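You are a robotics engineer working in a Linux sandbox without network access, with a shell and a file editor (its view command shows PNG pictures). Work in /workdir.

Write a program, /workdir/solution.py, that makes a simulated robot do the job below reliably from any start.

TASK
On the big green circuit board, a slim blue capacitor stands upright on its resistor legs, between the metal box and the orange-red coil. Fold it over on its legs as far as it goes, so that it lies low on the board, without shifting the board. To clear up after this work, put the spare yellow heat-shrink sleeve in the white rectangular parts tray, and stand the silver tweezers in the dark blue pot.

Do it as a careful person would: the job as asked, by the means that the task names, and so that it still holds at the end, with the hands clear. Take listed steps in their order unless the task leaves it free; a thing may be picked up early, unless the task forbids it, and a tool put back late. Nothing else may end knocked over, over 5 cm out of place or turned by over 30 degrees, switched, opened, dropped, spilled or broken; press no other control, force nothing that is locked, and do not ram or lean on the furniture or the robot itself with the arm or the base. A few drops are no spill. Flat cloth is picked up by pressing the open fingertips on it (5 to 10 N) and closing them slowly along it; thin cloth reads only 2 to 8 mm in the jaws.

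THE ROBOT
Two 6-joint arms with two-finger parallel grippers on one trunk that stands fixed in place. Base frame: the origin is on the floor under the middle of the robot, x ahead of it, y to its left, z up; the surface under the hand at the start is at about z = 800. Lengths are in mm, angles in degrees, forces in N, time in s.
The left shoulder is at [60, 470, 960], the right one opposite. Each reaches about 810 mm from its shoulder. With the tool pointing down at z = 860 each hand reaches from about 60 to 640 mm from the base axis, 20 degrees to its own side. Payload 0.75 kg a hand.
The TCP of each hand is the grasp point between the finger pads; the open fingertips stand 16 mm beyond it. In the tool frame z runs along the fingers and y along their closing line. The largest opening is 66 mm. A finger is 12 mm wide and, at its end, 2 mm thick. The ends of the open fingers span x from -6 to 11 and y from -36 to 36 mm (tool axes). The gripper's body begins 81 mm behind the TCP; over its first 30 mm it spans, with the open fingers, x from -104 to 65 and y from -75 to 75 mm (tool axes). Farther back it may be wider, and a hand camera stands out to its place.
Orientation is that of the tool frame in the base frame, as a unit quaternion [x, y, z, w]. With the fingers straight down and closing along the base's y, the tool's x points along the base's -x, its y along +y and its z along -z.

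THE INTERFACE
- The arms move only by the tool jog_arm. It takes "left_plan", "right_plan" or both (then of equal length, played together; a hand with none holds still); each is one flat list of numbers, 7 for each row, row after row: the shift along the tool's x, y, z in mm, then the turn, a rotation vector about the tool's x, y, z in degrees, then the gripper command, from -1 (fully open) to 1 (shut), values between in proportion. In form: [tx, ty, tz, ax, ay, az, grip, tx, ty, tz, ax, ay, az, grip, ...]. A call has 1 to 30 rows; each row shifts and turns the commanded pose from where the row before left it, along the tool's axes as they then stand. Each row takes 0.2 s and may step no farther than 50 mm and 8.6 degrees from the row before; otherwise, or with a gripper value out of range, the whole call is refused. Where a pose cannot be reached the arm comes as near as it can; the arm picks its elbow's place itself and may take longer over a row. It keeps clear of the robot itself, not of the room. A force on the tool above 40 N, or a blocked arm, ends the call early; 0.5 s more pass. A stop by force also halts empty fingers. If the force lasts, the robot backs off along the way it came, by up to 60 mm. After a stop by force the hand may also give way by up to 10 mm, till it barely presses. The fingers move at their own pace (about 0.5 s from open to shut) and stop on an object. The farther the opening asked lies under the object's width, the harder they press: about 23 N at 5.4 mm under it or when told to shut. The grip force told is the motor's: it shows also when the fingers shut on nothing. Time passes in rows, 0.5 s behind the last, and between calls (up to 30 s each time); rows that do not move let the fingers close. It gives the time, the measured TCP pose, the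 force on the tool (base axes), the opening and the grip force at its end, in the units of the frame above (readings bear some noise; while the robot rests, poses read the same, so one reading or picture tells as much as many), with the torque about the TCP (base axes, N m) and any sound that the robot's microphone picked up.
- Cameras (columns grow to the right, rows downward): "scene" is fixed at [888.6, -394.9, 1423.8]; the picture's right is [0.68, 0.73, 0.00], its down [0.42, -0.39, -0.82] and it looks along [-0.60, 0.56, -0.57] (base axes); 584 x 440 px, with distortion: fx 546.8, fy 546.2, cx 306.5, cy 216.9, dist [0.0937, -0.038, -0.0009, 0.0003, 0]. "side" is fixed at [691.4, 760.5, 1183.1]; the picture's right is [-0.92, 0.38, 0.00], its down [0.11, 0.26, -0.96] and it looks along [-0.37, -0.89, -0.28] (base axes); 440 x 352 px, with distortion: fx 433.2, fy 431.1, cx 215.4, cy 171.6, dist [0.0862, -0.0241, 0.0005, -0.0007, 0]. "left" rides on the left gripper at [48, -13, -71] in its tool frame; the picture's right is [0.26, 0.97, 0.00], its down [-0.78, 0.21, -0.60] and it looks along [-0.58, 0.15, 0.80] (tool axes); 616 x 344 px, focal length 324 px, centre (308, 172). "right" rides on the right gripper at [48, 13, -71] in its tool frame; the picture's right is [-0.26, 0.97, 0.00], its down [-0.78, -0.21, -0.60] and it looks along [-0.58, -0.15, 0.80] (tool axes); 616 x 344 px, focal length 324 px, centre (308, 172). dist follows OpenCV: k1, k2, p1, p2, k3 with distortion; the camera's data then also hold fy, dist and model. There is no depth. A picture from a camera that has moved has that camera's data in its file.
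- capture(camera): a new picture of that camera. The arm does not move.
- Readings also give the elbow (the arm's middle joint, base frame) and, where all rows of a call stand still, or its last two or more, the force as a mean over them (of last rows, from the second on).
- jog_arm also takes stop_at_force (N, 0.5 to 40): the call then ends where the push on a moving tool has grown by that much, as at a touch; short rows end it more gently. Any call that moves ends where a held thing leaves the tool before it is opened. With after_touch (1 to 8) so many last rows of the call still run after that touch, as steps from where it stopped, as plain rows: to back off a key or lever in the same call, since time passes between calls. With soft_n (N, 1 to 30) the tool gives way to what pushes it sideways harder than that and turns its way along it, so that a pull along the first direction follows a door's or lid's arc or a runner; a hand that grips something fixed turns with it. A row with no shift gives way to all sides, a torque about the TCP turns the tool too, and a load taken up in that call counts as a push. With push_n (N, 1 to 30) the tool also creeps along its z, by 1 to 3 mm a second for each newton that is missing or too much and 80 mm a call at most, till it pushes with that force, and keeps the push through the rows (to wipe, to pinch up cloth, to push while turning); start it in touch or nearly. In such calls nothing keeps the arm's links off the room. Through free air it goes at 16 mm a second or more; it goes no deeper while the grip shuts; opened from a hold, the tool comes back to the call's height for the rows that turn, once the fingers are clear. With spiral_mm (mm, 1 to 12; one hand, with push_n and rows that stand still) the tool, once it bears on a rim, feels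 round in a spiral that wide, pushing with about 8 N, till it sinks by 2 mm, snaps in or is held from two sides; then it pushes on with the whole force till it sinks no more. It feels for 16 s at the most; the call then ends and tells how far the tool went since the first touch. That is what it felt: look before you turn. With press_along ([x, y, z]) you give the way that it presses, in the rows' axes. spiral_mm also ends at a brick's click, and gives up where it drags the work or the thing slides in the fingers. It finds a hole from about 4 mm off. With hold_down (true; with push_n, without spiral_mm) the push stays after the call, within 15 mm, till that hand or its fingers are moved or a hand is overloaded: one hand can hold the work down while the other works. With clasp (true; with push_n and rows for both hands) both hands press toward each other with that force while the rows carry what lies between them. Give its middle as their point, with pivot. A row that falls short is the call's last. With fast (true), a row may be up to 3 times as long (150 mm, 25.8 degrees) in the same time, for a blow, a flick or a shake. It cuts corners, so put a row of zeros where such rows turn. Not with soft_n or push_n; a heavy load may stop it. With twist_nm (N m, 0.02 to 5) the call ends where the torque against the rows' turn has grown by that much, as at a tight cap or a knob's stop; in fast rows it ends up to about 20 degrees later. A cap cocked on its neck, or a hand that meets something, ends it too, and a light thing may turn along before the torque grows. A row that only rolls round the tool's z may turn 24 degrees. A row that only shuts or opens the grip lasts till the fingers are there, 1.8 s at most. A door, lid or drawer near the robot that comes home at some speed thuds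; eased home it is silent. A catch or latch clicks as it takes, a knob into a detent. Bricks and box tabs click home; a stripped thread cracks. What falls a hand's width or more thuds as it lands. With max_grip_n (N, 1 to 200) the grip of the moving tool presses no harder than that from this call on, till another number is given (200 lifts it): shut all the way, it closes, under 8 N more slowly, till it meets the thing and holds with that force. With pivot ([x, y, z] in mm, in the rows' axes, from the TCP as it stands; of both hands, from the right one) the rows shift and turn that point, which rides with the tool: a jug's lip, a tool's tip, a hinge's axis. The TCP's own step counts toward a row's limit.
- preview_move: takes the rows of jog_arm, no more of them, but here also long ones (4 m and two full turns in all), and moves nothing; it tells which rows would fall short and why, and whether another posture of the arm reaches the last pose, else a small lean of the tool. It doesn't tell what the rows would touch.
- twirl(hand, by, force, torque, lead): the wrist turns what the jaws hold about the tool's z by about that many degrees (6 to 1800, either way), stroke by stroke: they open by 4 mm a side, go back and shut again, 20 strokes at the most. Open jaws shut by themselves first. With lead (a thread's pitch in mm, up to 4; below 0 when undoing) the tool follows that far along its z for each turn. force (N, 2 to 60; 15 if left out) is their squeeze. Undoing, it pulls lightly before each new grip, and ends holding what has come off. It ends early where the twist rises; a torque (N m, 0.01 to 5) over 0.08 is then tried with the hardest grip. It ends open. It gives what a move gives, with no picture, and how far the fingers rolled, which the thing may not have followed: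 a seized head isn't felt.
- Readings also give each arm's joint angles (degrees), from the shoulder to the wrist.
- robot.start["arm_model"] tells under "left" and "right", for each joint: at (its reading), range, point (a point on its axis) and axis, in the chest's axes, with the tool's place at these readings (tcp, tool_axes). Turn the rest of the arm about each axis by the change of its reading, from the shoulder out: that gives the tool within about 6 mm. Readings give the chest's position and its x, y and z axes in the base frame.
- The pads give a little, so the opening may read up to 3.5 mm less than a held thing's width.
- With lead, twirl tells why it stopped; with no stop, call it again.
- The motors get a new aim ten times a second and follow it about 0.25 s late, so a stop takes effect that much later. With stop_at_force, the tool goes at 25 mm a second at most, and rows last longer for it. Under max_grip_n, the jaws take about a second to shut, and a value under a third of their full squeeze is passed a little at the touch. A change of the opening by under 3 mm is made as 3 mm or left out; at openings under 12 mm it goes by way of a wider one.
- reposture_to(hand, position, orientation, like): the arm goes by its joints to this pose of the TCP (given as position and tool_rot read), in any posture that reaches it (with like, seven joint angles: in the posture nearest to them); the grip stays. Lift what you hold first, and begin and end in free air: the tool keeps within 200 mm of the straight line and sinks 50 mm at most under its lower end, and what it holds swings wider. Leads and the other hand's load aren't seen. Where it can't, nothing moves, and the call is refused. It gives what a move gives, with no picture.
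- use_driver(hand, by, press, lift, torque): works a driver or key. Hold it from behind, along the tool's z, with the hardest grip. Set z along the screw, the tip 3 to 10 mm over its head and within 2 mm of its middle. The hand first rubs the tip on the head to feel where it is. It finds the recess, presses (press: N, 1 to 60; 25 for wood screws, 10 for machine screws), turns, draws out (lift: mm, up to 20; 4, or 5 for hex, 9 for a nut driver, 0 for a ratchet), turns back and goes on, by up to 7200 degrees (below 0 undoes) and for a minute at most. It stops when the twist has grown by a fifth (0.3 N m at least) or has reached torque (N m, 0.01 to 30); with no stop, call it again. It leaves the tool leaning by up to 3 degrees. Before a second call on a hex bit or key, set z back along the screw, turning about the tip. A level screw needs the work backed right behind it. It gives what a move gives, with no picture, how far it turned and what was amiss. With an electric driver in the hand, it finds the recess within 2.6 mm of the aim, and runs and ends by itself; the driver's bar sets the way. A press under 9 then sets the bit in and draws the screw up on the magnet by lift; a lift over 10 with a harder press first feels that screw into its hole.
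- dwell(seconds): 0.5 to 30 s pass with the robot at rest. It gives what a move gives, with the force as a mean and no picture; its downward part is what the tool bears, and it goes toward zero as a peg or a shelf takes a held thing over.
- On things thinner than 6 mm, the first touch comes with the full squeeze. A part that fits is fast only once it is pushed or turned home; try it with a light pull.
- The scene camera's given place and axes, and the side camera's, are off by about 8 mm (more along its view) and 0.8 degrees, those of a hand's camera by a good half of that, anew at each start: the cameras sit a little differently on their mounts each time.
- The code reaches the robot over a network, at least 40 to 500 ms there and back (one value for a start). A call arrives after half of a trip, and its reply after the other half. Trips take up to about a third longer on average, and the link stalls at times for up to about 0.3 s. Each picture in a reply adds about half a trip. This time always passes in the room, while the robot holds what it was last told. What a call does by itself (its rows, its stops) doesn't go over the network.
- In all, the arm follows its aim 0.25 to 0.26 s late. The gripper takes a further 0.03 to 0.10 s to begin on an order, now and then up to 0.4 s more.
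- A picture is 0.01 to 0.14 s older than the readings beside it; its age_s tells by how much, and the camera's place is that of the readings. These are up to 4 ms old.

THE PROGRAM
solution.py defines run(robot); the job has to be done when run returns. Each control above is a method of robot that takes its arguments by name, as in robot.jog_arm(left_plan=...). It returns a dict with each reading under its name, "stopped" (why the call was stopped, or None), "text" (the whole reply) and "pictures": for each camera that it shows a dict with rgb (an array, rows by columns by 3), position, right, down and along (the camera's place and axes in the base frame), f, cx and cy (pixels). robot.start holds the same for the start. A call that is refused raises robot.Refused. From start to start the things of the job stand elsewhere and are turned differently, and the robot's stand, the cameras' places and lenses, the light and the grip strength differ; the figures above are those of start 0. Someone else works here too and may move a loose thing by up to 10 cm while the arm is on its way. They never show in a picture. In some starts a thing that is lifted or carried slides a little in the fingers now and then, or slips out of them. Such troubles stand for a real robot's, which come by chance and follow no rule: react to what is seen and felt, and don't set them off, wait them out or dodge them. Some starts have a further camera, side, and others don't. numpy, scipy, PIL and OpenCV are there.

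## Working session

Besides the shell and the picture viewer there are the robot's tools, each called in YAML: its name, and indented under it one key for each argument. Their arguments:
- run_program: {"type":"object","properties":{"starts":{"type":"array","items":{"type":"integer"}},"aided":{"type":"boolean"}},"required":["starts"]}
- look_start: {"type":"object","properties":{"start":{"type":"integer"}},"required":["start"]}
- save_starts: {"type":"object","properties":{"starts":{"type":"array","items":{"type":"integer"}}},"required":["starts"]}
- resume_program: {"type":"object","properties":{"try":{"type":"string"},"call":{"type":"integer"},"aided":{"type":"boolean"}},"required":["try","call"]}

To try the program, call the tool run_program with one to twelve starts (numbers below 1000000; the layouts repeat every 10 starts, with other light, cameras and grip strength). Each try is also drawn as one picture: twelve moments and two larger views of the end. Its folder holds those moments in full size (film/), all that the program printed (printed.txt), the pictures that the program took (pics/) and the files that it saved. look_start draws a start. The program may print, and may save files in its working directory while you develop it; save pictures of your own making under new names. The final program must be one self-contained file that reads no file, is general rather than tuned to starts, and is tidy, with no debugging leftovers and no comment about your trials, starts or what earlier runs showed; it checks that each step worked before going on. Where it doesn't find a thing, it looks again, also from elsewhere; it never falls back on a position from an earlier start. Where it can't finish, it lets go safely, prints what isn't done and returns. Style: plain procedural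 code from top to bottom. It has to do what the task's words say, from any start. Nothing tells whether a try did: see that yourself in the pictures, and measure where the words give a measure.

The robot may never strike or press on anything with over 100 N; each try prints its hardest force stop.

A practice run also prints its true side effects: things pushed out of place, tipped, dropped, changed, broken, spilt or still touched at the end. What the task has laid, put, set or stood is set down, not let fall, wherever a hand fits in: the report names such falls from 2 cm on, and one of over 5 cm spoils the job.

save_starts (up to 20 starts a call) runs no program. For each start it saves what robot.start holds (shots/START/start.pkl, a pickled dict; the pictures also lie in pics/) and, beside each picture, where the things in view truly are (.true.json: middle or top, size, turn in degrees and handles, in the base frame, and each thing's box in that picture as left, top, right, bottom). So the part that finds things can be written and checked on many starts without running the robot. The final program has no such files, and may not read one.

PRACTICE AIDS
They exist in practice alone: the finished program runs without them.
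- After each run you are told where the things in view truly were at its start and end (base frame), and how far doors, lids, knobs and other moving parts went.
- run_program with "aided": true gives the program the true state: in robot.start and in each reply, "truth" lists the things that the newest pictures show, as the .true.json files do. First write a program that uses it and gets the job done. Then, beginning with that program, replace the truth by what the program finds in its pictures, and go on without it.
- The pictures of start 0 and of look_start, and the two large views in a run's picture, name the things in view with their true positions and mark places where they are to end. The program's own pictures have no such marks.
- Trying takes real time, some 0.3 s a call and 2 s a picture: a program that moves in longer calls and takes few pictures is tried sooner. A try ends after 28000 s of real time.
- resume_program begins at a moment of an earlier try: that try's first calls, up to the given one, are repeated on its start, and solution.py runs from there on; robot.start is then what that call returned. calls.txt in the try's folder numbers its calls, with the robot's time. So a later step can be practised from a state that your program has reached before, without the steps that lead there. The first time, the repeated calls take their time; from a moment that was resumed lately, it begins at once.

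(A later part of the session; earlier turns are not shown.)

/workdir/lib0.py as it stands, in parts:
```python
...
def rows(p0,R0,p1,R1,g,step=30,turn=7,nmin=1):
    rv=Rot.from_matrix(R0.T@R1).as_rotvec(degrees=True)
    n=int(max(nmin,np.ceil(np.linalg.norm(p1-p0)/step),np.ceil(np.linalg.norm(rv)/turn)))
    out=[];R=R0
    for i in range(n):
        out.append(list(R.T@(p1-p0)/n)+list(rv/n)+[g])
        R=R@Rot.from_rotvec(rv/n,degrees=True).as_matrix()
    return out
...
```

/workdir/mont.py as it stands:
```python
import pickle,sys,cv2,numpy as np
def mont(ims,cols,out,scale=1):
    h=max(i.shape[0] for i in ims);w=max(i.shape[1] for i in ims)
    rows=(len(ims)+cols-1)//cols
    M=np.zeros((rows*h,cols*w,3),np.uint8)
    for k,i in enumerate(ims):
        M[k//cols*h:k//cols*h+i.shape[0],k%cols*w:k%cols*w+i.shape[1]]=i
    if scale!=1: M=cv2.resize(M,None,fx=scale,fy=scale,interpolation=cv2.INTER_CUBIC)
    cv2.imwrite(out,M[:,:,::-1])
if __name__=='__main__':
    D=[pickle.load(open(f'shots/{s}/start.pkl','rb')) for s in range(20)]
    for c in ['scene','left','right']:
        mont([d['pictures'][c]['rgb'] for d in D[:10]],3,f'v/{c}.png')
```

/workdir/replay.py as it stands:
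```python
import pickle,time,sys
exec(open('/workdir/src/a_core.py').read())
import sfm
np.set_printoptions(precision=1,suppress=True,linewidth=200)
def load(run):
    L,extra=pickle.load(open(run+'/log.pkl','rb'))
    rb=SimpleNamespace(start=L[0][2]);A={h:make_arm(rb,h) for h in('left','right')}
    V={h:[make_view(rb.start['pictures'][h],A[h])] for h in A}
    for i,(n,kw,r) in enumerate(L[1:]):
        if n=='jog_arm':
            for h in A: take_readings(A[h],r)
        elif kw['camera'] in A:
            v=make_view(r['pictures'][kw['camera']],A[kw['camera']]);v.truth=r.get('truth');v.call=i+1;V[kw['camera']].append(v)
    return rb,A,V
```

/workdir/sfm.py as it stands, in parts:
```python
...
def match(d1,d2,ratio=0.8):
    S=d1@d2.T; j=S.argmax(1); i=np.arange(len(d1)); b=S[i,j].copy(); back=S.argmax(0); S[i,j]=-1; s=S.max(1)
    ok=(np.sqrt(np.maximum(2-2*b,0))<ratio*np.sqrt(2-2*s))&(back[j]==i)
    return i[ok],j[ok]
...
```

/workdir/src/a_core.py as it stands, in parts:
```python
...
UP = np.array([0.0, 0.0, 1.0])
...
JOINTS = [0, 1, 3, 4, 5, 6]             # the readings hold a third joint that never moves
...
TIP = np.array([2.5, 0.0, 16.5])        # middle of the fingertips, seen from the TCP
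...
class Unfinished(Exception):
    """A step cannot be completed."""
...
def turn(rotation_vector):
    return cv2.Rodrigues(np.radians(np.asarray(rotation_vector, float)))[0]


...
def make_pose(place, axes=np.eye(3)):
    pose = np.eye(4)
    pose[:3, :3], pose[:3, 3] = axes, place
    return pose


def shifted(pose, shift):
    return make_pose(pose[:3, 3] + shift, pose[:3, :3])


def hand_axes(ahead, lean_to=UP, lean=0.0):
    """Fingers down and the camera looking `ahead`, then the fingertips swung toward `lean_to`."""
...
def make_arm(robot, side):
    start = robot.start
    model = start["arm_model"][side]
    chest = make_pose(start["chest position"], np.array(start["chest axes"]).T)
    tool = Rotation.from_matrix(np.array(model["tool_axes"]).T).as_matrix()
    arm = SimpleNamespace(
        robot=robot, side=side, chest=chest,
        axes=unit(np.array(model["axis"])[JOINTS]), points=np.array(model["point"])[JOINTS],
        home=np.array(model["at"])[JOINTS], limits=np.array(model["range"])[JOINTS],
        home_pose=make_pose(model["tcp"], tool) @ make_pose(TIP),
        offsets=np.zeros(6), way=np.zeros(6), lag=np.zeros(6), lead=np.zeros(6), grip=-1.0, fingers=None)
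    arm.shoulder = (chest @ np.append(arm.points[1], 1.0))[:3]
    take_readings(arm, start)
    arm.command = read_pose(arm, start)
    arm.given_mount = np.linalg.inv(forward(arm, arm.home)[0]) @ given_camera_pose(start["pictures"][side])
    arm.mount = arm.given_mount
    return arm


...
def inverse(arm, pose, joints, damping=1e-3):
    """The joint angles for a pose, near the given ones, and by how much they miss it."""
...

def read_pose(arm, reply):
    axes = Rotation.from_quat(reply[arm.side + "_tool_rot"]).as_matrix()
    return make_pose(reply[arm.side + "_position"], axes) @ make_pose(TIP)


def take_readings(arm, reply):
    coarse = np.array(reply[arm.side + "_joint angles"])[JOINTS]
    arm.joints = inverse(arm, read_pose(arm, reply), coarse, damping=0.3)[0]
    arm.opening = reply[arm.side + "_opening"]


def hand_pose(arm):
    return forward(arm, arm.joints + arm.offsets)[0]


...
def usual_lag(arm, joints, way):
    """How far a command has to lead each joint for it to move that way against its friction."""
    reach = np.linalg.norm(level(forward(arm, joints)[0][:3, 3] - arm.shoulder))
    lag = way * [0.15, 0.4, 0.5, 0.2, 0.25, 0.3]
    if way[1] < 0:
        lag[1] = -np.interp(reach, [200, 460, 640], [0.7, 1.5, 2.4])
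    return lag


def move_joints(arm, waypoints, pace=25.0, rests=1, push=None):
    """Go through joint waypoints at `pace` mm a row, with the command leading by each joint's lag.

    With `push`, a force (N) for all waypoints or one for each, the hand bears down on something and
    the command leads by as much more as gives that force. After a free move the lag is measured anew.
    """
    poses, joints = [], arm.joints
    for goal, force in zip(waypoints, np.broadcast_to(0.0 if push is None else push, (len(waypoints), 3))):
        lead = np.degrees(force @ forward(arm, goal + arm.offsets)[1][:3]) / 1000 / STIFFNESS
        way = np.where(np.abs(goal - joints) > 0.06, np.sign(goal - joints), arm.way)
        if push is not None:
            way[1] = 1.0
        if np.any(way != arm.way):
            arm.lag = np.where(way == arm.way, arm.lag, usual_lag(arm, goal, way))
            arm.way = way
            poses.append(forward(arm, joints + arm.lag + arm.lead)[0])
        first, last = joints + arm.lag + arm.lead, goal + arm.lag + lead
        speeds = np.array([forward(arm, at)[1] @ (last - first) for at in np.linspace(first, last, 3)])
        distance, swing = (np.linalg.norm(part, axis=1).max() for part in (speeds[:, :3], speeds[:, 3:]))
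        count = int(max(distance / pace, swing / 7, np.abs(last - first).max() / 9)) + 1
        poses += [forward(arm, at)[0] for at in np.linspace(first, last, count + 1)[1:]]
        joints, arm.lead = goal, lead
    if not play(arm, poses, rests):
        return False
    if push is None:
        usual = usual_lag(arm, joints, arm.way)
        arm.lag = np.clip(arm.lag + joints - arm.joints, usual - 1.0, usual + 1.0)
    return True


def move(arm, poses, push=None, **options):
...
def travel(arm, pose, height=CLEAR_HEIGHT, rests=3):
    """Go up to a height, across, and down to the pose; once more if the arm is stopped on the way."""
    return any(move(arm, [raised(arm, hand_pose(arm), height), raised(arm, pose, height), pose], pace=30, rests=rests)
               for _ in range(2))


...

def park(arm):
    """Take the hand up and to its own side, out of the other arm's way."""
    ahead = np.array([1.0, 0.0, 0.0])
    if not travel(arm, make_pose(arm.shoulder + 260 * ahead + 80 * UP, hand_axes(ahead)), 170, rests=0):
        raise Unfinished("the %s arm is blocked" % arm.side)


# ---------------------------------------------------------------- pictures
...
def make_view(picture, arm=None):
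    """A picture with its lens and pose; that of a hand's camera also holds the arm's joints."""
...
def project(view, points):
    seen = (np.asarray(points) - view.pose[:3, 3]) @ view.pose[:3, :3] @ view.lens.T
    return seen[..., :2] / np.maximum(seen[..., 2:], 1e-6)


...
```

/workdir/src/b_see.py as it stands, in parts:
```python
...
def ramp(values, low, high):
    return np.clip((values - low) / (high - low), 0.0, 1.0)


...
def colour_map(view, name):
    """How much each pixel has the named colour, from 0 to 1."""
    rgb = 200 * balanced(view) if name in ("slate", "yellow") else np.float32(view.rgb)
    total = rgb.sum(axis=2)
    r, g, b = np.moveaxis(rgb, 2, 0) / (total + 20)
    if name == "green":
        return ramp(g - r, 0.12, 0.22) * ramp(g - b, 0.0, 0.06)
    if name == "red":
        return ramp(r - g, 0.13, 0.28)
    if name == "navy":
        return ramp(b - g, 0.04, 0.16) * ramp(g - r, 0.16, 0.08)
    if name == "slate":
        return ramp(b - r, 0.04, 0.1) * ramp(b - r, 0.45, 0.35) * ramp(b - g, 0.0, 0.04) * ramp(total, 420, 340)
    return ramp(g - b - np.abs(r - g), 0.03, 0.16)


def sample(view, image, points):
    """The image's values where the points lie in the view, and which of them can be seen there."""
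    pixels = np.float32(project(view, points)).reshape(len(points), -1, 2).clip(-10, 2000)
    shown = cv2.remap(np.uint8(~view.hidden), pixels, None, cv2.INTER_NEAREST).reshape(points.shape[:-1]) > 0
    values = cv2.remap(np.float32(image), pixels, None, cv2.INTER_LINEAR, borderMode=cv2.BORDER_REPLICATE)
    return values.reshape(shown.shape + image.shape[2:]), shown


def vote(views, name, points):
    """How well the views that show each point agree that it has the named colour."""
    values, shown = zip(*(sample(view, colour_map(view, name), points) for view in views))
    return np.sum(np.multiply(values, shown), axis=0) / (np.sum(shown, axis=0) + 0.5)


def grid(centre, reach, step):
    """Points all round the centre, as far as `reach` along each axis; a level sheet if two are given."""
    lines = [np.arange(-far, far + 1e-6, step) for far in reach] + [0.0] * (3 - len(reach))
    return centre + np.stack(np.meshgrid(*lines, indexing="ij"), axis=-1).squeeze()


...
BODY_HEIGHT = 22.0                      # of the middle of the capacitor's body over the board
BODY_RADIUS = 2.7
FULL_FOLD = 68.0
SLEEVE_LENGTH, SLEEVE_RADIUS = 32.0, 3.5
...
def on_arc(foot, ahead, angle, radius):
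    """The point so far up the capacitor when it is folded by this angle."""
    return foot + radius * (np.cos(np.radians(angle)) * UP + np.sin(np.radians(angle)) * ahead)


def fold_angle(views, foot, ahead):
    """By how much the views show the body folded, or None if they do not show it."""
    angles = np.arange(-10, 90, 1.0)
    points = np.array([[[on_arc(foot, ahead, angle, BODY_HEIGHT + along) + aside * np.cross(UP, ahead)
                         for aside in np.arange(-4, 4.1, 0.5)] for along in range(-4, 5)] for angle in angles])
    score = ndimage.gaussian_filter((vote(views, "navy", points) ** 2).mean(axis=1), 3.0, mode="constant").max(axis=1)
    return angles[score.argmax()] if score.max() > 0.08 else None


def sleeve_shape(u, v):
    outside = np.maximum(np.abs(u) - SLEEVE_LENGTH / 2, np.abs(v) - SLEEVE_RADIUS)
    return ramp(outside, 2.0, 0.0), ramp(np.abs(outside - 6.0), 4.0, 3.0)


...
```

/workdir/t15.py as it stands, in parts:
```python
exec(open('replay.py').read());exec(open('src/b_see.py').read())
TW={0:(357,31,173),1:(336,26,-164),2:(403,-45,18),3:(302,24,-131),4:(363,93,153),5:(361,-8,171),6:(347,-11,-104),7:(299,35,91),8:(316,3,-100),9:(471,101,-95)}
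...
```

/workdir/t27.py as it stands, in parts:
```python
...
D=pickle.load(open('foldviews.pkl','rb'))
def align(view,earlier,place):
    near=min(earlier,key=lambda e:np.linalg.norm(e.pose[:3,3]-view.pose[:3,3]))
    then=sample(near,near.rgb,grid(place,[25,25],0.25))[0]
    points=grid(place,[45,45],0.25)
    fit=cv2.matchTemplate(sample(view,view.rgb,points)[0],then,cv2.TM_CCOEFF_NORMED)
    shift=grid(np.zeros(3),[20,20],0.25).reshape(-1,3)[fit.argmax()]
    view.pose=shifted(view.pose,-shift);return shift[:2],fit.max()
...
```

```bash
cd /workdir && cat > t29.py <<'E'
exec(open('replay.py').read())
import glob
np.set_printoptions(precision=2,suppress=True,linewidth=200)
EA,EB,EC,EF=[],[],[],[]
for run in sorted(glob.glob('runs/01[3489]_*')):
    L,_=pickle.load(open(run+'/log.pkl','rb'));rb=SimpleNamespace(start=L[0][2]);A={h:make_arm(rb,h) for h in('left','right')}
    S={h:dict(q=A[h].joints.copy(),way=np.zeros(6),extra=np.zeros((3,6)),avg=np.zeros((3,6)),n=np.zeros((3,6))) for h in A}
    for i,(n,kw,r) in enumerate(L):
        if n!='jog_arm': continue
        h='left' if 'left_plan' in kw else 'right';a=A[h];s=S[h];rows=np.array(kw[h+'_plan']).reshape(-1,7)
        way0=s['way'].copy();flip=np.zeros(6,bool)
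        for row in rows:
            a.command=a.command@make_pose(-TIP)@make_pose(row[:3],turn(row[3:6]))@make_pose(TIP)
            q=inverse(a,a.command,s['q'])[0];d=q-s['q'];w=np.where(abs(d)>0.05,np.sign(d),s['way']);flip|=w!=s['way'];s['way']=w;s['q']=q
        take_readings(a,r)
        if r['stopped'] or 'out of reach' in r['text']:
            a.command=read_pose(a,r);s['q']=a.joints.copy();s['way']=np.zeros(6);continue
        if not np.any(rows[:,:6]) or np.any(rows[-1,:6]) or hand_pose(a)[2,3]<840: continue
        e=s['q']-a.joints-usual_lag(a,a.joints,s['way']);k=s['way'].astype(int),np.arange(6)
        EA.append(np.where(flip,e,np.nan));EB.append(np.where(flip,e-s['extra'][k],np.nan));EC.append(np.where(flip,e-s['avg'][k],np.nan));EF.append(np.where(~flip,e-s['extra'][k],np.nan))
        s['extra'][k]=e.clip(-1.3,1.3);s['n'][k]+=1;s['avg'][k]+=(e.clip(-1.3,1.3)-s['avg'][k])*np.maximum(1/(s['n'][k]+1),0.35)
    print(run,*[f"{h[0]} +{S[h]['avg'][1]} -{S[h]['avg'][-1]}" for h in A])
for t,E in (('usual',EA),('last',EB),('avg',EC),('noflip last',EF)): print(t,np.sqrt(np.nanmean(np.square(E),axis=0)),np.sum(~np.isnan(E),axis=0))
E
python t29.py
```

```text
runs/013_start0 l +[-0.08 -0.02 -0.51  0.03 -0.32  0.1 ] -[ 0.02  0.1  -0.02  0.21  0.13  0.14] r +[-0.    0.4  -0.05 -0.44  0.14 -0.11] -[ 0.16  0.38 -0.32 -0.12  0.02  0.06]
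runs/014_start0 l +[-0.09 -0.3  -0.07 -0.01 -0.03 -0.26] -[-0.08 -0.04  0.48  0.19 -0.15  0.42] r +[ 0.06  0.39 -0.24 -0.31 -0.02  0.01] -[ 0.09  0.24 -0.18 -0.08  0.07  0.18]
runs/014_start7 l +[ 0.02 -0.26  0.4  -0.32  0.   -0.17] -[ 0.06  0.1   0.12 -0.22 -0.46  0.15] r +[ 0.02 -0.06  0.01 -0.39 -0.18  0.05] -[ 0.11  0.14 -0.06 -0.03 -0.2   0.17]
runs/018_start0 l +[ 0.   -0.26  0.05 -0.3  -0.26 -0.18] -[ 0.08 -0.18  0.71 -0.   -0.2   0.32] r +[ 0.1   0.31 -0.24 -0.24 -0.1   0.03] -[ 0.09  0.24  0.02 -0.13  0.02  0.11]
runs/018_start7 l +[ 0.05 -0.04 -0.31 -0.37  0.   -0.06] -[ 0.08  0.13  0.27 -0.32  0.09  0.18] r +[ 0.07  0.13 -0.04 -0.28 -0.26 -0.04] -[ 0.03  0.06  0.03  0.   -0.16  0.12]
runs/019_start0 l +[ 0.   -0.46  0.42 -0.3  -0.09 -0.07] -[ 0.08 -0.08  0.7   0.   -0.42 -0.05] r +[ 0.06  0.05  0.03 -0.51 -0.13 -0.24] -[ 0.12  0.17  0.01 -0.05 -0.11  0.22]
runs/019_start2 l +[-0.01 -0.11  0.31 -0.26 -0.18  0.05] -[ 0.05  0.02 -0.1  -0.09 -0.35  0.09] r +[ 0.06  0.09 -0.04 -0.53 -0.07  0.11] -[ 0.05  0.06 -0.03 -0.08 -0.09  0.37]
runs/019_start4 l +[ 0.11 -1.   -0.31 -0.48 -0.39  0.21] -[ 0.15 -0.41  0.89 -0.78 -0.26  0.31] r +[-0.13 -0.36 -0.59 -0.18  0.04 -0.19] -[ 0.01 -0.17 -0.52 -0.09 -0.09  0.03]
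usual [0.14 0.39 0.46 0.38 0.4  0.29] [102  99 117  95  89 101]
last [0.17 0.39 0.46 0.38 0.44 0.34] [102  99 117  95  89 101]
avg [0.14 0.34 0.4  0.34 0.41 0.27] [102  99 117  95  89 101]
noflip last [0.14 0.31 0.57 0.25 0.36 0.28] [52 55 37 59 65 53]
```

```bash
cd /workdir && cat > t30.py <<'E'
exec(open('t27.py').read().split('from mont')[0])
import time
def lead_map(view):
    light=np.log(view.rgb[...,0]+30.0).astype(np.float32)
    return ramp(ndimage.gaussian_filter(light,0.7)-ndimage.median_filter(light,9),0.0,0.4)
cm=colour_map
def colour_map(view,name): return lead_map(view) if name=='wire' else cm(view,name)
for run,d in D.items():
    foot=d['c']-22*UP;ah=d['ahead'];side=np.cross(UP,ah)
    for v in d['after']: align(v,d['before'],foot+3*UP-12*ah)
    for tag,views,now in (('before',d['before'],0),('after',d['after'],d['now'])):
        t=time.time()
        angles=np.arange(-10,85,0.5);asides=np.arange(-1,5.1,0.25)
        ups=np.array([on_arc(0,ah,a,1) for a in angles])[:,None,None]
        rs=np.arange(32,50,1.0)[:,None]
        P=foot+rs*ups+(asides[:,None,None]+0.07*(rs-41))*side
        W=vote(views,'wire',P).mean(axis=2)
        rs=np.arange(18,26.1,1.0)[:,None]
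        P=foot+rs*ups+np.arange(-2,2.1,0.5)[:,None,None]*side
        N=ndimage.gaussian_filter((vote(views,'navy',P)**2).mean(axis=(1,2)),8)
        w=W.max(axis=1);S=w*np.sqrt(N/N.max())
        i=S.argmax();far=abs(angles-angles[i])>6
        print(run,tag,now,'wire only',angles[w.argmax()],'%.2f second %.2f'%(w.max(),w[abs(angles-angles[w.argmax()])>6].max()),'navy',angles[N.argmax()],'%.2f'%N.max(),'both',angles[i],'%.2f second %.2f'%(S[i],S[far].max()),'aside',asides[W[i].argmax()])
E
python t30.py
```

```text
014_start0 before 0 wire only 0.5 0.72 second 0.38 navy -0.5 0.45 both 0.5 0.72 second 0.35 aside 3.0
014_start0 after 68.0 wire only 67.0 0.83 second 0.55 navy 61.5 0.26 both 66.5 0.77 second 0.42 aside 2.5
015_start0 before 0 wire only 1.0 0.74 second 0.32 navy 0.5 0.47 both 1.0 0.74 second 0.29 aside 2.5
015_start0 after 1.3 wire only 2.0 0.76 second 0.38 navy 1.5 0.43 both 2.0 0.76 second 0.32 aside 2.0
015_start7 before 0 wire only 1.5 0.75 second 0.36 navy 0.0 0.42 both 1.5 0.74 second 0.29 aside 2.75
015_start7 after 3.1 wire only 5.0 0.74 second 0.39 navy 2.5 0.43 both 4.5 0.73 second 0.31 aside 2.75
016_start0 before 0 wire only 1.0 0.74 second 0.38 navy -0.5 0.45 both 1.0 0.74 second 0.34 aside 2.75
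016_start0 after 65.5 wire only 64.5 0.84 second 0.57 navy 59.5 0.23 both 64.0 0.80 second 0.44 aside 3.0
016_start7 before 0 wire only 1.5 0.74 second 0.37 navy 0.0 0.42 both 1.5 0.73 second 0.29 aside 2.75
016_start7 after 49.1 wire only 50.0 0.85 second 0.56 navy 47.5 0.18 both 50.0 0.84 second 0.51 aside 0.75
017_start7 before 0 wire only 2.0 0.73 second 0.36 navy -0.5 0.43 both 1.5 0.72 second 0.29 aside 2.75
017_start7 after 4.7 wire only 6.5 0.81 second 0.38 navy 4.0 0.41 both 6.5 0.79 second 0.32 aside 2.75
018_start7 before 0 wire only 1.0 0.76 second 0.35 navy -0.5 0.42 both 1.0 0.76 second 0.29 aside 2.5
018_start7 after 68.0 wire only 68.5 0.80 second 0.56 navy 66.5 0.34 both 68.5 0.79 second 0.49 aside 2.25
019_start0 before 0 wire only 1.5 0.77 second 0.40 navy 0.5 0.46 both 1.5 0.76 second 0.35 aside 3.0
019_start0 after 68.0 wire only 68.5 0.84 second 0.51 navy 63.5 0.24 both 67.0 0.81 second 0.45 aside 2.75
019_start2 before 0 wire only 1.5 0.73 second 0.38 navy 1.0 0.49 both 1.5 0.73 second 0.34 aside 2.5
019_start2 after 68.0 wire only 69.5 0.79 second 0.56 navy 66.5 0.35 both 69.5 0.78 second 0.54 aside 2.25
019_start4 before 0 wire only 1.0 0.76 second 0.37 navy 0.0 0.48 both 1.0 0.76 second 0.34 aside 2.75
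019_start4 after 68.0 wire only 67.0 0.85 second 0.55 navy 61.5 0.32 both 66.5 0.81 second 0.45 aside 2.25
```

```bash
cd /workdir && python - <<'E'
import pickle,numpy as np,glob
np.set_printoptions(precision=1,suppress=True,linewidth=200)
for run in sorted(glob.glob('runs/*/log.pkl')):
    try: L,_=pickle.load(open(run,'rb'))
    except Exception as e: continue
    if not isinstance(L,list) or len(L[0])!=3: continue
    prev=L[0][2]
    for i,(n,kw,r) in enumerate(L):
        if n!='jog_arm': continue
        if r['stopped']:
            h='left' if 'left_plan' in kw else 'right';o='right' if h=='left' else 'left'
            nx=[x[2] for x in L[i+1:] if x[0]=='jog_arm']
            print(run[5:-8],i,h,r['stopped'][:60],'| other',prev[o+'_position'],r[o+'_position'],nx and nx[0][o+'_position'],prev[o+'_contact_force'],r[o+'_contact_force'],nx and nx[0][o+'_contact_force'])
        prev=r
E
```

```text
006_start7 18 left stopped in row 4 (left hand): the force on the tool passed i | other [320.6, -472.7, 1053.9] [320.2, -472.6, 1054.0] [320.5, -472.3, 1054.6] [5.9, 0.0, 0.2] [-5.5, 1.5, -6.0] [-4.4, 0.3, -4.2]
010_start4 12 left stopped in row 10 (left hand): the force on the tool passed  | other [322.3, -472.1, 1054.5] [322.3, -471.8, 1054.6] [322.3, -471.8, 1054.7] [7.1, 0.5, 0.9] [-2.9, -0.9, -3.3] [-2.0, -0.8, -2.5]
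010_start4 13 left stopped in row 3 (left hand): the force on the tool passed i | other [322.3, -471.8, 1054.6] [322.3, -471.8, 1054.7] [322.3, -471.6, 1055.2] [-2.9, -0.9, -3.3] [-2.0, -0.8, -2.5] [-2.0, -0.3, -2.3]
015_start0 33 right stopped in row 7 (right hand): the force on the tool passed  | other [323.6, 460.1, 1064.2] [323.5, 460.1, 1064.2] [323.4, 460.1, 1064.2] [7.0, -0.6, 1.0] [0.3, 0.0, -1.4] [0.6, -0.8, -1.8]
015_start0 34 right stopped in row 11 (right hand): the force on the tool passed | other [323.5, 460.1, 1064.2] [323.4, 460.1, 1064.2] [614.6, 171.8, 914.0] [0.3, 0.0, -1.4] [0.6, -0.8, -1.8] [-24.2, 13.1, -2.2]
017_start7 28 left stopped in row 4 (left hand): the force on the tool passed i | other [320.8, -471.8, 1055.9] [320.8, -471.8, 1056.0] [320.9, -471.8, 1056.0] [2.1, 0.0, -0.2] [1.2, -0.3, 1.1] [0.9, -0.6, 2.2]
019_start4 2 right stopped in row 3 (right hand): the force on the tool passed  | other [321.3, 471.0, 1055.1] [320.7, 471.0, 1054.8] [320.7, 471.1, 1055.0] [13.1, -0.2, 5.7] [-0.7, -1.4, -2.2] [0.3, -1.1, -1.7]
```

```bash
cd /workdir && cp -r src src_old && python - <<'E'
import re
p='src/a_core.py';s=open(p).read()
s=s.replace("""        offsets=np.zeros(6), way=np.zeros(6), lag=np.zeros(6), lead=np.zeros(6), grip=-1.0, fingers=None)
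    arm.shoulder = (chest @ np.append(arm.points[1], 1.0))[:3]
    take_readings(arm, start)
    arm.command = read_pose(arm, start)
""","""        offsets=np.zeros(6), extra_lag=np.zeros((3, 6)), grip=-1.0, fingers=None)
    arm.shoulder = (chest @ np.append(arm.points[1], 1.0))[:3]
    take_readings(arm, start, at_rest=True)
""")
s=s.replace('''def take_readings(arm, reply):
    coarse = np.array(reply[arm.side + "_joint angles"])[JOINTS]
    arm.joints = inverse(arm, read_pose(arm, reply), coarse, damping=0.3)[0]
    arm.opening = reply[arm.side + "_opening"]
''','''def take_readings(arm, reply, anew=False):
    """Note where the arm is. At the start and after a stop, the command also begins `anew` from there."""
    axes = Rotation.from_quat(reply[arm.side + "_tool_rot"]).as_matrix()
    pose = make_pose(reply[arm.side + "_position"], axes) @ make_pose(TIP)
    arm.joints = inverse(arm, pose, np.array(reply[arm.side + "_joint angles"])[JOINTS], damping=0.3)[0]
    arm.opening = reply[arm.side + "_opening"]
    if anew:
        arm.command, arm.way = pose, np.zeros(6, int)
        arm.lag, arm.lead = np.zeros((2, 6))
''').replace("at_rest=True","anew=True")
s=s.replace('''def read_pose(arm, reply):
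    axes = Rotation.from_quat(reply[arm.side + "_tool_rot"]).as_matrix()
    return make_pose(reply[arm.side + "_position"], axes) @ make_pose(TIP)


''','')
s=s.replace('''        take_readings(arm, reply)
        arm.reply = reply
        if reply["stopped"] or "out of reach" in reply["text"]:
            arm.command = read_pose(arm, reply)
            arm.way, arm.lag, arm.lead = np.zeros((3, 6))
            return False
''','''        stopped = bool(reply["stopped"]) or "out of reach" in reply["text"]
        for each in (arm, arm.other):
            take_readings(each, reply, anew=stopped)
        if stopped:
            return False
''')
s=s.replace('''        lag[1] = -np.interp(reach, [200, 460, 640], [0.7, 1.5, 2.4])
    return lag
''','''        lag[1] = -np.interp(reach, [200, 460, 640], [0.7, 1.5, 2.4])
    return lag + arm.extra_lag[way, range(6)]
''')
s=s.replace("np.sign(goal - joints), arm.way)\n        if push is not None:\n            way[1] = 1.0","np.sign(goal - joints), arm.way).astype(int)\n        if push is not None:\n            way[1] = 1")
s=s.replace('''        arm.lag = np.clip(arm.lag + joints - arm.joints, usual - 1.0, usual + 1.0)
''','''        arm.lag = np.clip(arm.lag + joints - arm.joints, usual - 1.0, usual + 1.0)
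        arm.extra_lag[arm.way, range(6)] += 0.3 * (arm.lag - usual)
        arm.extra_lag = arm.extra_lag.clip(-1.0, 1.0)
''')
s=s.replace('''def park(arm):
    """Take the hand up and to its own side, out of the other arm's way."""
    ahead = np.array([1.0, 0.0, 0.0])
    if not travel(arm, make_pose(arm.shoulder + 260 * ahead + 80 * UP, hand_axes(ahead)), 170, rests=0):
        raise Unfinished("the %s arm is blocked" % arm.side)
''','''def park(arm):
    """Take the hand up and to its own side, out of the other arm's way."""
    ahead = np.array([1.0, 0.0, 0.0])
    pose = make_pose(arm.shoulder + 260 * ahead + 80 * UP, hand_axes(ahead))
    if np.linalg.norm(hand_pose(arm)[:3, 3] - pose[:3, 3]) > 40 and not travel(arm, pose, 170, rests=0):
        raise Unfinished("the %s arm is blocked" % arm.side)
''')
open(p,'w').write(s)

p='src/b_see.py';s=open(p).read()
s=s.replace('''    """How much each pixel has the named colour, from 0 to 1."""
''','''    """How much each pixel has the named colour, from 0 to 1; "wire" is what is thin and bright."""
    if name == "wire":
        light = np.log(np.float32(view.rgb[..., 0]) + 30)
        return ramp(ndimage.gaussian_filter(light, 0.7) - ndimage.median_filter(light, 9), 0.0, 0.4)
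''')
a=s.index('def fold_angle');b=s.index('def sleeve_shape')
s=s[:a]+'''def line_up(view, earlier, place):
    """Correct a view's pose so that the board round the place lies as in the nearest earlier view.

    Returns how far the board seemed shifted, or None if the pictures do not match.
    """
    nearest = min(earlier, key=lambda other: np.linalg.norm(other.pose[:3, 3] - view.pose[:3, 3]))
    patch = sample(nearest, nearest.rgb, grid(place, [25, 25], 0.25))[0]
    fit = cv2.matchTemplate(sample(view, view.rgb, grid(place, [45, 45], 0.25))[0], patch, cv2.TM_CCOEFF_NORMED)
    if fit.max() < 0.45:
        return None
    shift = grid(np.zeros(3), [20, 20], 0.25).reshape(-1, 3)[fit.argmax()]
    view.pose = shifted(view.pose, -shift)
    return shift


def fold_angle(views, foot, ahead):
    """By how much the capacitor is folded, or None: roughly by its body, then finely by its free lead."""
    angles, side = np.arange(-10, 85, 0.5), np.cross(UP, ahead)
    ups = np.array([on_arc(0.0, ahead, angle, 1.0) for angle in angles])[:, None, None]
    body = foot + (BODY_HEIGHT + np.arange(-4, 5)[:, None]) * ups + np.arange(-2, 2.1, 0.5)[:, None, None] * side
    navy = ndimage.gaussian_filter((vote(views, "navy", body) ** 2).mean(axis=(1, 2)), 8)
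    radii = np.arange(32, 50)[:, None]
    lead = foot + radii * ups + (np.arange(-1, 5.1, 0.25)[:, None, None] + 0.07 * (radii - 41)) * side
    wire = vote(views, "wire", lead).mean(axis=2).max(axis=1) * (navy > 0.6 * navy.max())
    return angles[wire.argmax()] if navy.max() > 0.06 and wire.max() > 0.35 else None


'''+s[b:]
s=s.replace("BODY_RADIUS = 2.7\n","")
open(p,'w').write(s)
E
cat > t31.py <<'E'
import pickle,json
for f in 'a_core b_see'.split(): exec(open(f'src/{f}.py').read())
np.set_printoptions(precision=0,suppress=True,linewidth=200)
for s in range(20):
    st=pickle.load(open(f'shots/{s}/start.pkl','rb'));v=make_view(st['pictures']['scene'])
    T=json.load(open(f'shots/{s}/pics/000_scene.true.json'));T=T if isinstance(T,list) else T.get('things',T)
    out=[]
    for nm,f in (('tool pot',find_pot),('parts tray',find_tray)):
        t=[x for x in T if nm in x['name']]
        if not t: out.append(nm+' not in view');continue
        c=np.array(t[0].get('middle') or t[0].get('top'));m=f(v,c)
        out.append(f"{nm} {c[:2]} err {m.place[:2]-c[:2]} {m.score:.2f} px {project(v,m.place)}")
    print(s,'side' in st['pictures'],*out)
E
python t31.py
```

```text
Traceback (most recent call last):
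  File "/workdir/t31.py", line 12, in <module>
    out.append(f"{nm} {c[:2]} err {m.place[:2]-c[:2]} {m.score:.2f} px {project(v,m.place)}")
                       ~^^^^
IndexError: too many indices for array: array is 0-dimensional, but 1 were indexed
```

```bash
cd /workdir && python - <<'E'
import json
T=json.load(open('shots/0/pics/000_scene.true.json'))
print(type(T)); 
T=T if isinstance(T,list) else T
for t in (T if isinstance(T,list) else T.get('things')): 
    if any(k in t['name'] for k in ('pot','tray','capac','tweez')): print(t)
E
```

```text
<class 'dict'>
{'name': 'upright blue capacitor', 'centre': [663.0, 161.0, 824.0], 'handles': [[663.0, 162.0, 828.0]], 'moves': 'turns', 'axis': [0.0, 1.0, 0.0], 'pivot': [663.0, 157.0, 806.0], 'now': -0.0, 'shut_open': [0.0, 68.0], 'box': [481, 316, 489, 334]}
{'name': 'white parts tray', 'top': [380.0, 150.0, 803.0], 'size': [76.0, 102.0], 'yaw': -90.0}
{'name': 'curved tweezers', 'centre': [357.0, 31.0, 801.0], 'size': [121.0, 10.0, 2.0], 'yaw': 173.0, 'tilt': 0, 'foot_top_z': [800.0, 802.0], 'box': [255, 258, 294, 301]}
{'name': 'tool pot', 'centre': [443.0, -106.0, 840.0], 'size': [80.0, 80.0, 80.0], 'yaw': 17.0, 'tilt': 0, 'foot_top_z': [800.0, 880.0], 'box': [207, 292, 268, 375]}
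{'name': 'tweezers leaf', 'centre': [357.0, 31.0, 805.0], 'moves': 'turns', 'axis': [-0.11, -0.99, 0.0], 'pivot': [318.0, 36.0, 802.0], 'now': 5.0, 'shut_open': [5.0, 0.0], 'box': [261, 265, 294, 296]}
{'name': 'white parts tray', 'centre': [380.0, 150.0, 807.0], 'size': [84.0, 110.0, 14.0], 'yaw': -90.0, 'tilt': 0, 'foot_top_z': [800.0, 814.0], 'box': [299, 227, 374, 280]}
```

```bash
cd /workdir && sed -i "s/t=\[x for x in T if nm in x\['name'\]\]/t=[x for x in T if nm in x['name'] and 'centre' in x]/; s/t\[0\].get('middle') or t\[0\].get('top')/t[0]['centre']/" t31.py && python t31.py
```

```text
0 True tool pot [ 443. -106.] err [-18.  12.] 0.96 px [237. 312.] parts tray [380. 150.] err [-19.  17.] 0.44 px [335. 248.]
1 True tool pot [374. -86.] err [  1. -17.] 0.96 px [177. 338.] parts tray [380. 150.] err [  1. -18.] 0.70 px [264. 239.]
2 True tool pot [ 406. -245.] err [-3. -1.] 0.93 px [224. 330.] parts tray [380. 100.] err [-2. -1.] 0.68 px [349. 229.]
3 True tool pot [424.  44.] err [ 19. -23.] 0.86 px [300. 260.] parts tray [380. 150.] err [ 16. -20.] 0.64 px [256. 340.]
4 True tool pot [357. -18.] err [10.  3.] 0.96 px [278. 306.] parts tray [380. 200.] err [11.  2.] 0.68 px [341. 245.]
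5 True tool pot [ 328. -119.] err [-7. -6.] 0.95 px [148. 317.] parts tray [380. 150.] err [-11.  -3.] 0.63 px [287. 255.]
6 True tool pot [ 388. -204.] err [11.  1.] 0.96 px [199. 322.] parts tray [380. 150.] err [11.  0.] 0.66 px [372. 255.]
7 True tool pot [ 348. -247.] err [-12.   6.] 0.94 px [222. 202.] parts tray [380. 100.] err [-11.   3.] 0.65 px [352. 267.]
8 True tool pot [ 438. -191.] err [-8. -2.] 0.96 px [191. 327.] parts tray [380. 150.] err [-8. 10.] 0.34 px [369. 247.]
9 True tool pot [ 434. -123.] err [10.  7.] 0.96 px [213. 297.] parts tray [380. 150.] err [10.  7.] 0.72 px [368. 254.]
10 True tool pot [ 443. -106.] err [-1.  8.] 0.95 px [277. 318.] parts tray [380. 150.] err [-6. 14.] 0.45 px [329. 236.]
11 True tool pot [374. -86.] err [27.  5.] 0.93 px [214. 230.] parts tray [380. 150.] err [23. -4.] 0.45 px [338. 254.]
12 True tool pot [ 406. -245.] err [ 6. 23.] 0.92 px [245. 216.] parts tray [380. 100.] err [2. 9.] 0.62 px [323. 319.]
13 True tool pot [424.  44.] err [-20.  -2.] 0.95 px [253. 307.] parts tray [380. 150.] err [-25.   1.] 0.39 px [242. 260.]
14 True tool pot [357. -18.] err [0. 4.] 0.96 px [218. 214.] parts tray [380. 200.] err [-4.  4.] 0.69 px [338. 242.]
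15 True tool pot [ 328. -119.] err [14. -4.] 0.97 px [159. 319.] parts tray [380. 150.] err [13. -4.] 0.70 px [304. 257.]
16 True tool pot [ 388. -204.] err [  5. -14.] 0.97 px [147. 346.] parts tray [380. 150.] err [ 11. -18.] 0.71 px [324. 239.]
17 True tool pot [ 348. -247.] err [-10.  -7.] 0.95 px [201. 303.] parts tray [380. 100.] err [-13. -10.] 0.66 px [349. 242.]
18 True tool pot [ 438. -191.] err [-7.  0.] 0.96 px [189. 303.] parts tray [380. 150.] err [-9.  7.] 0.55 px [381. 242.]
19 True tool pot [ 434. -123.] err [3. 1.] 0.95 px [286. 305.] parts tray [380. 150.] err [3. 4.] 0.56 px [325. 245.]
```

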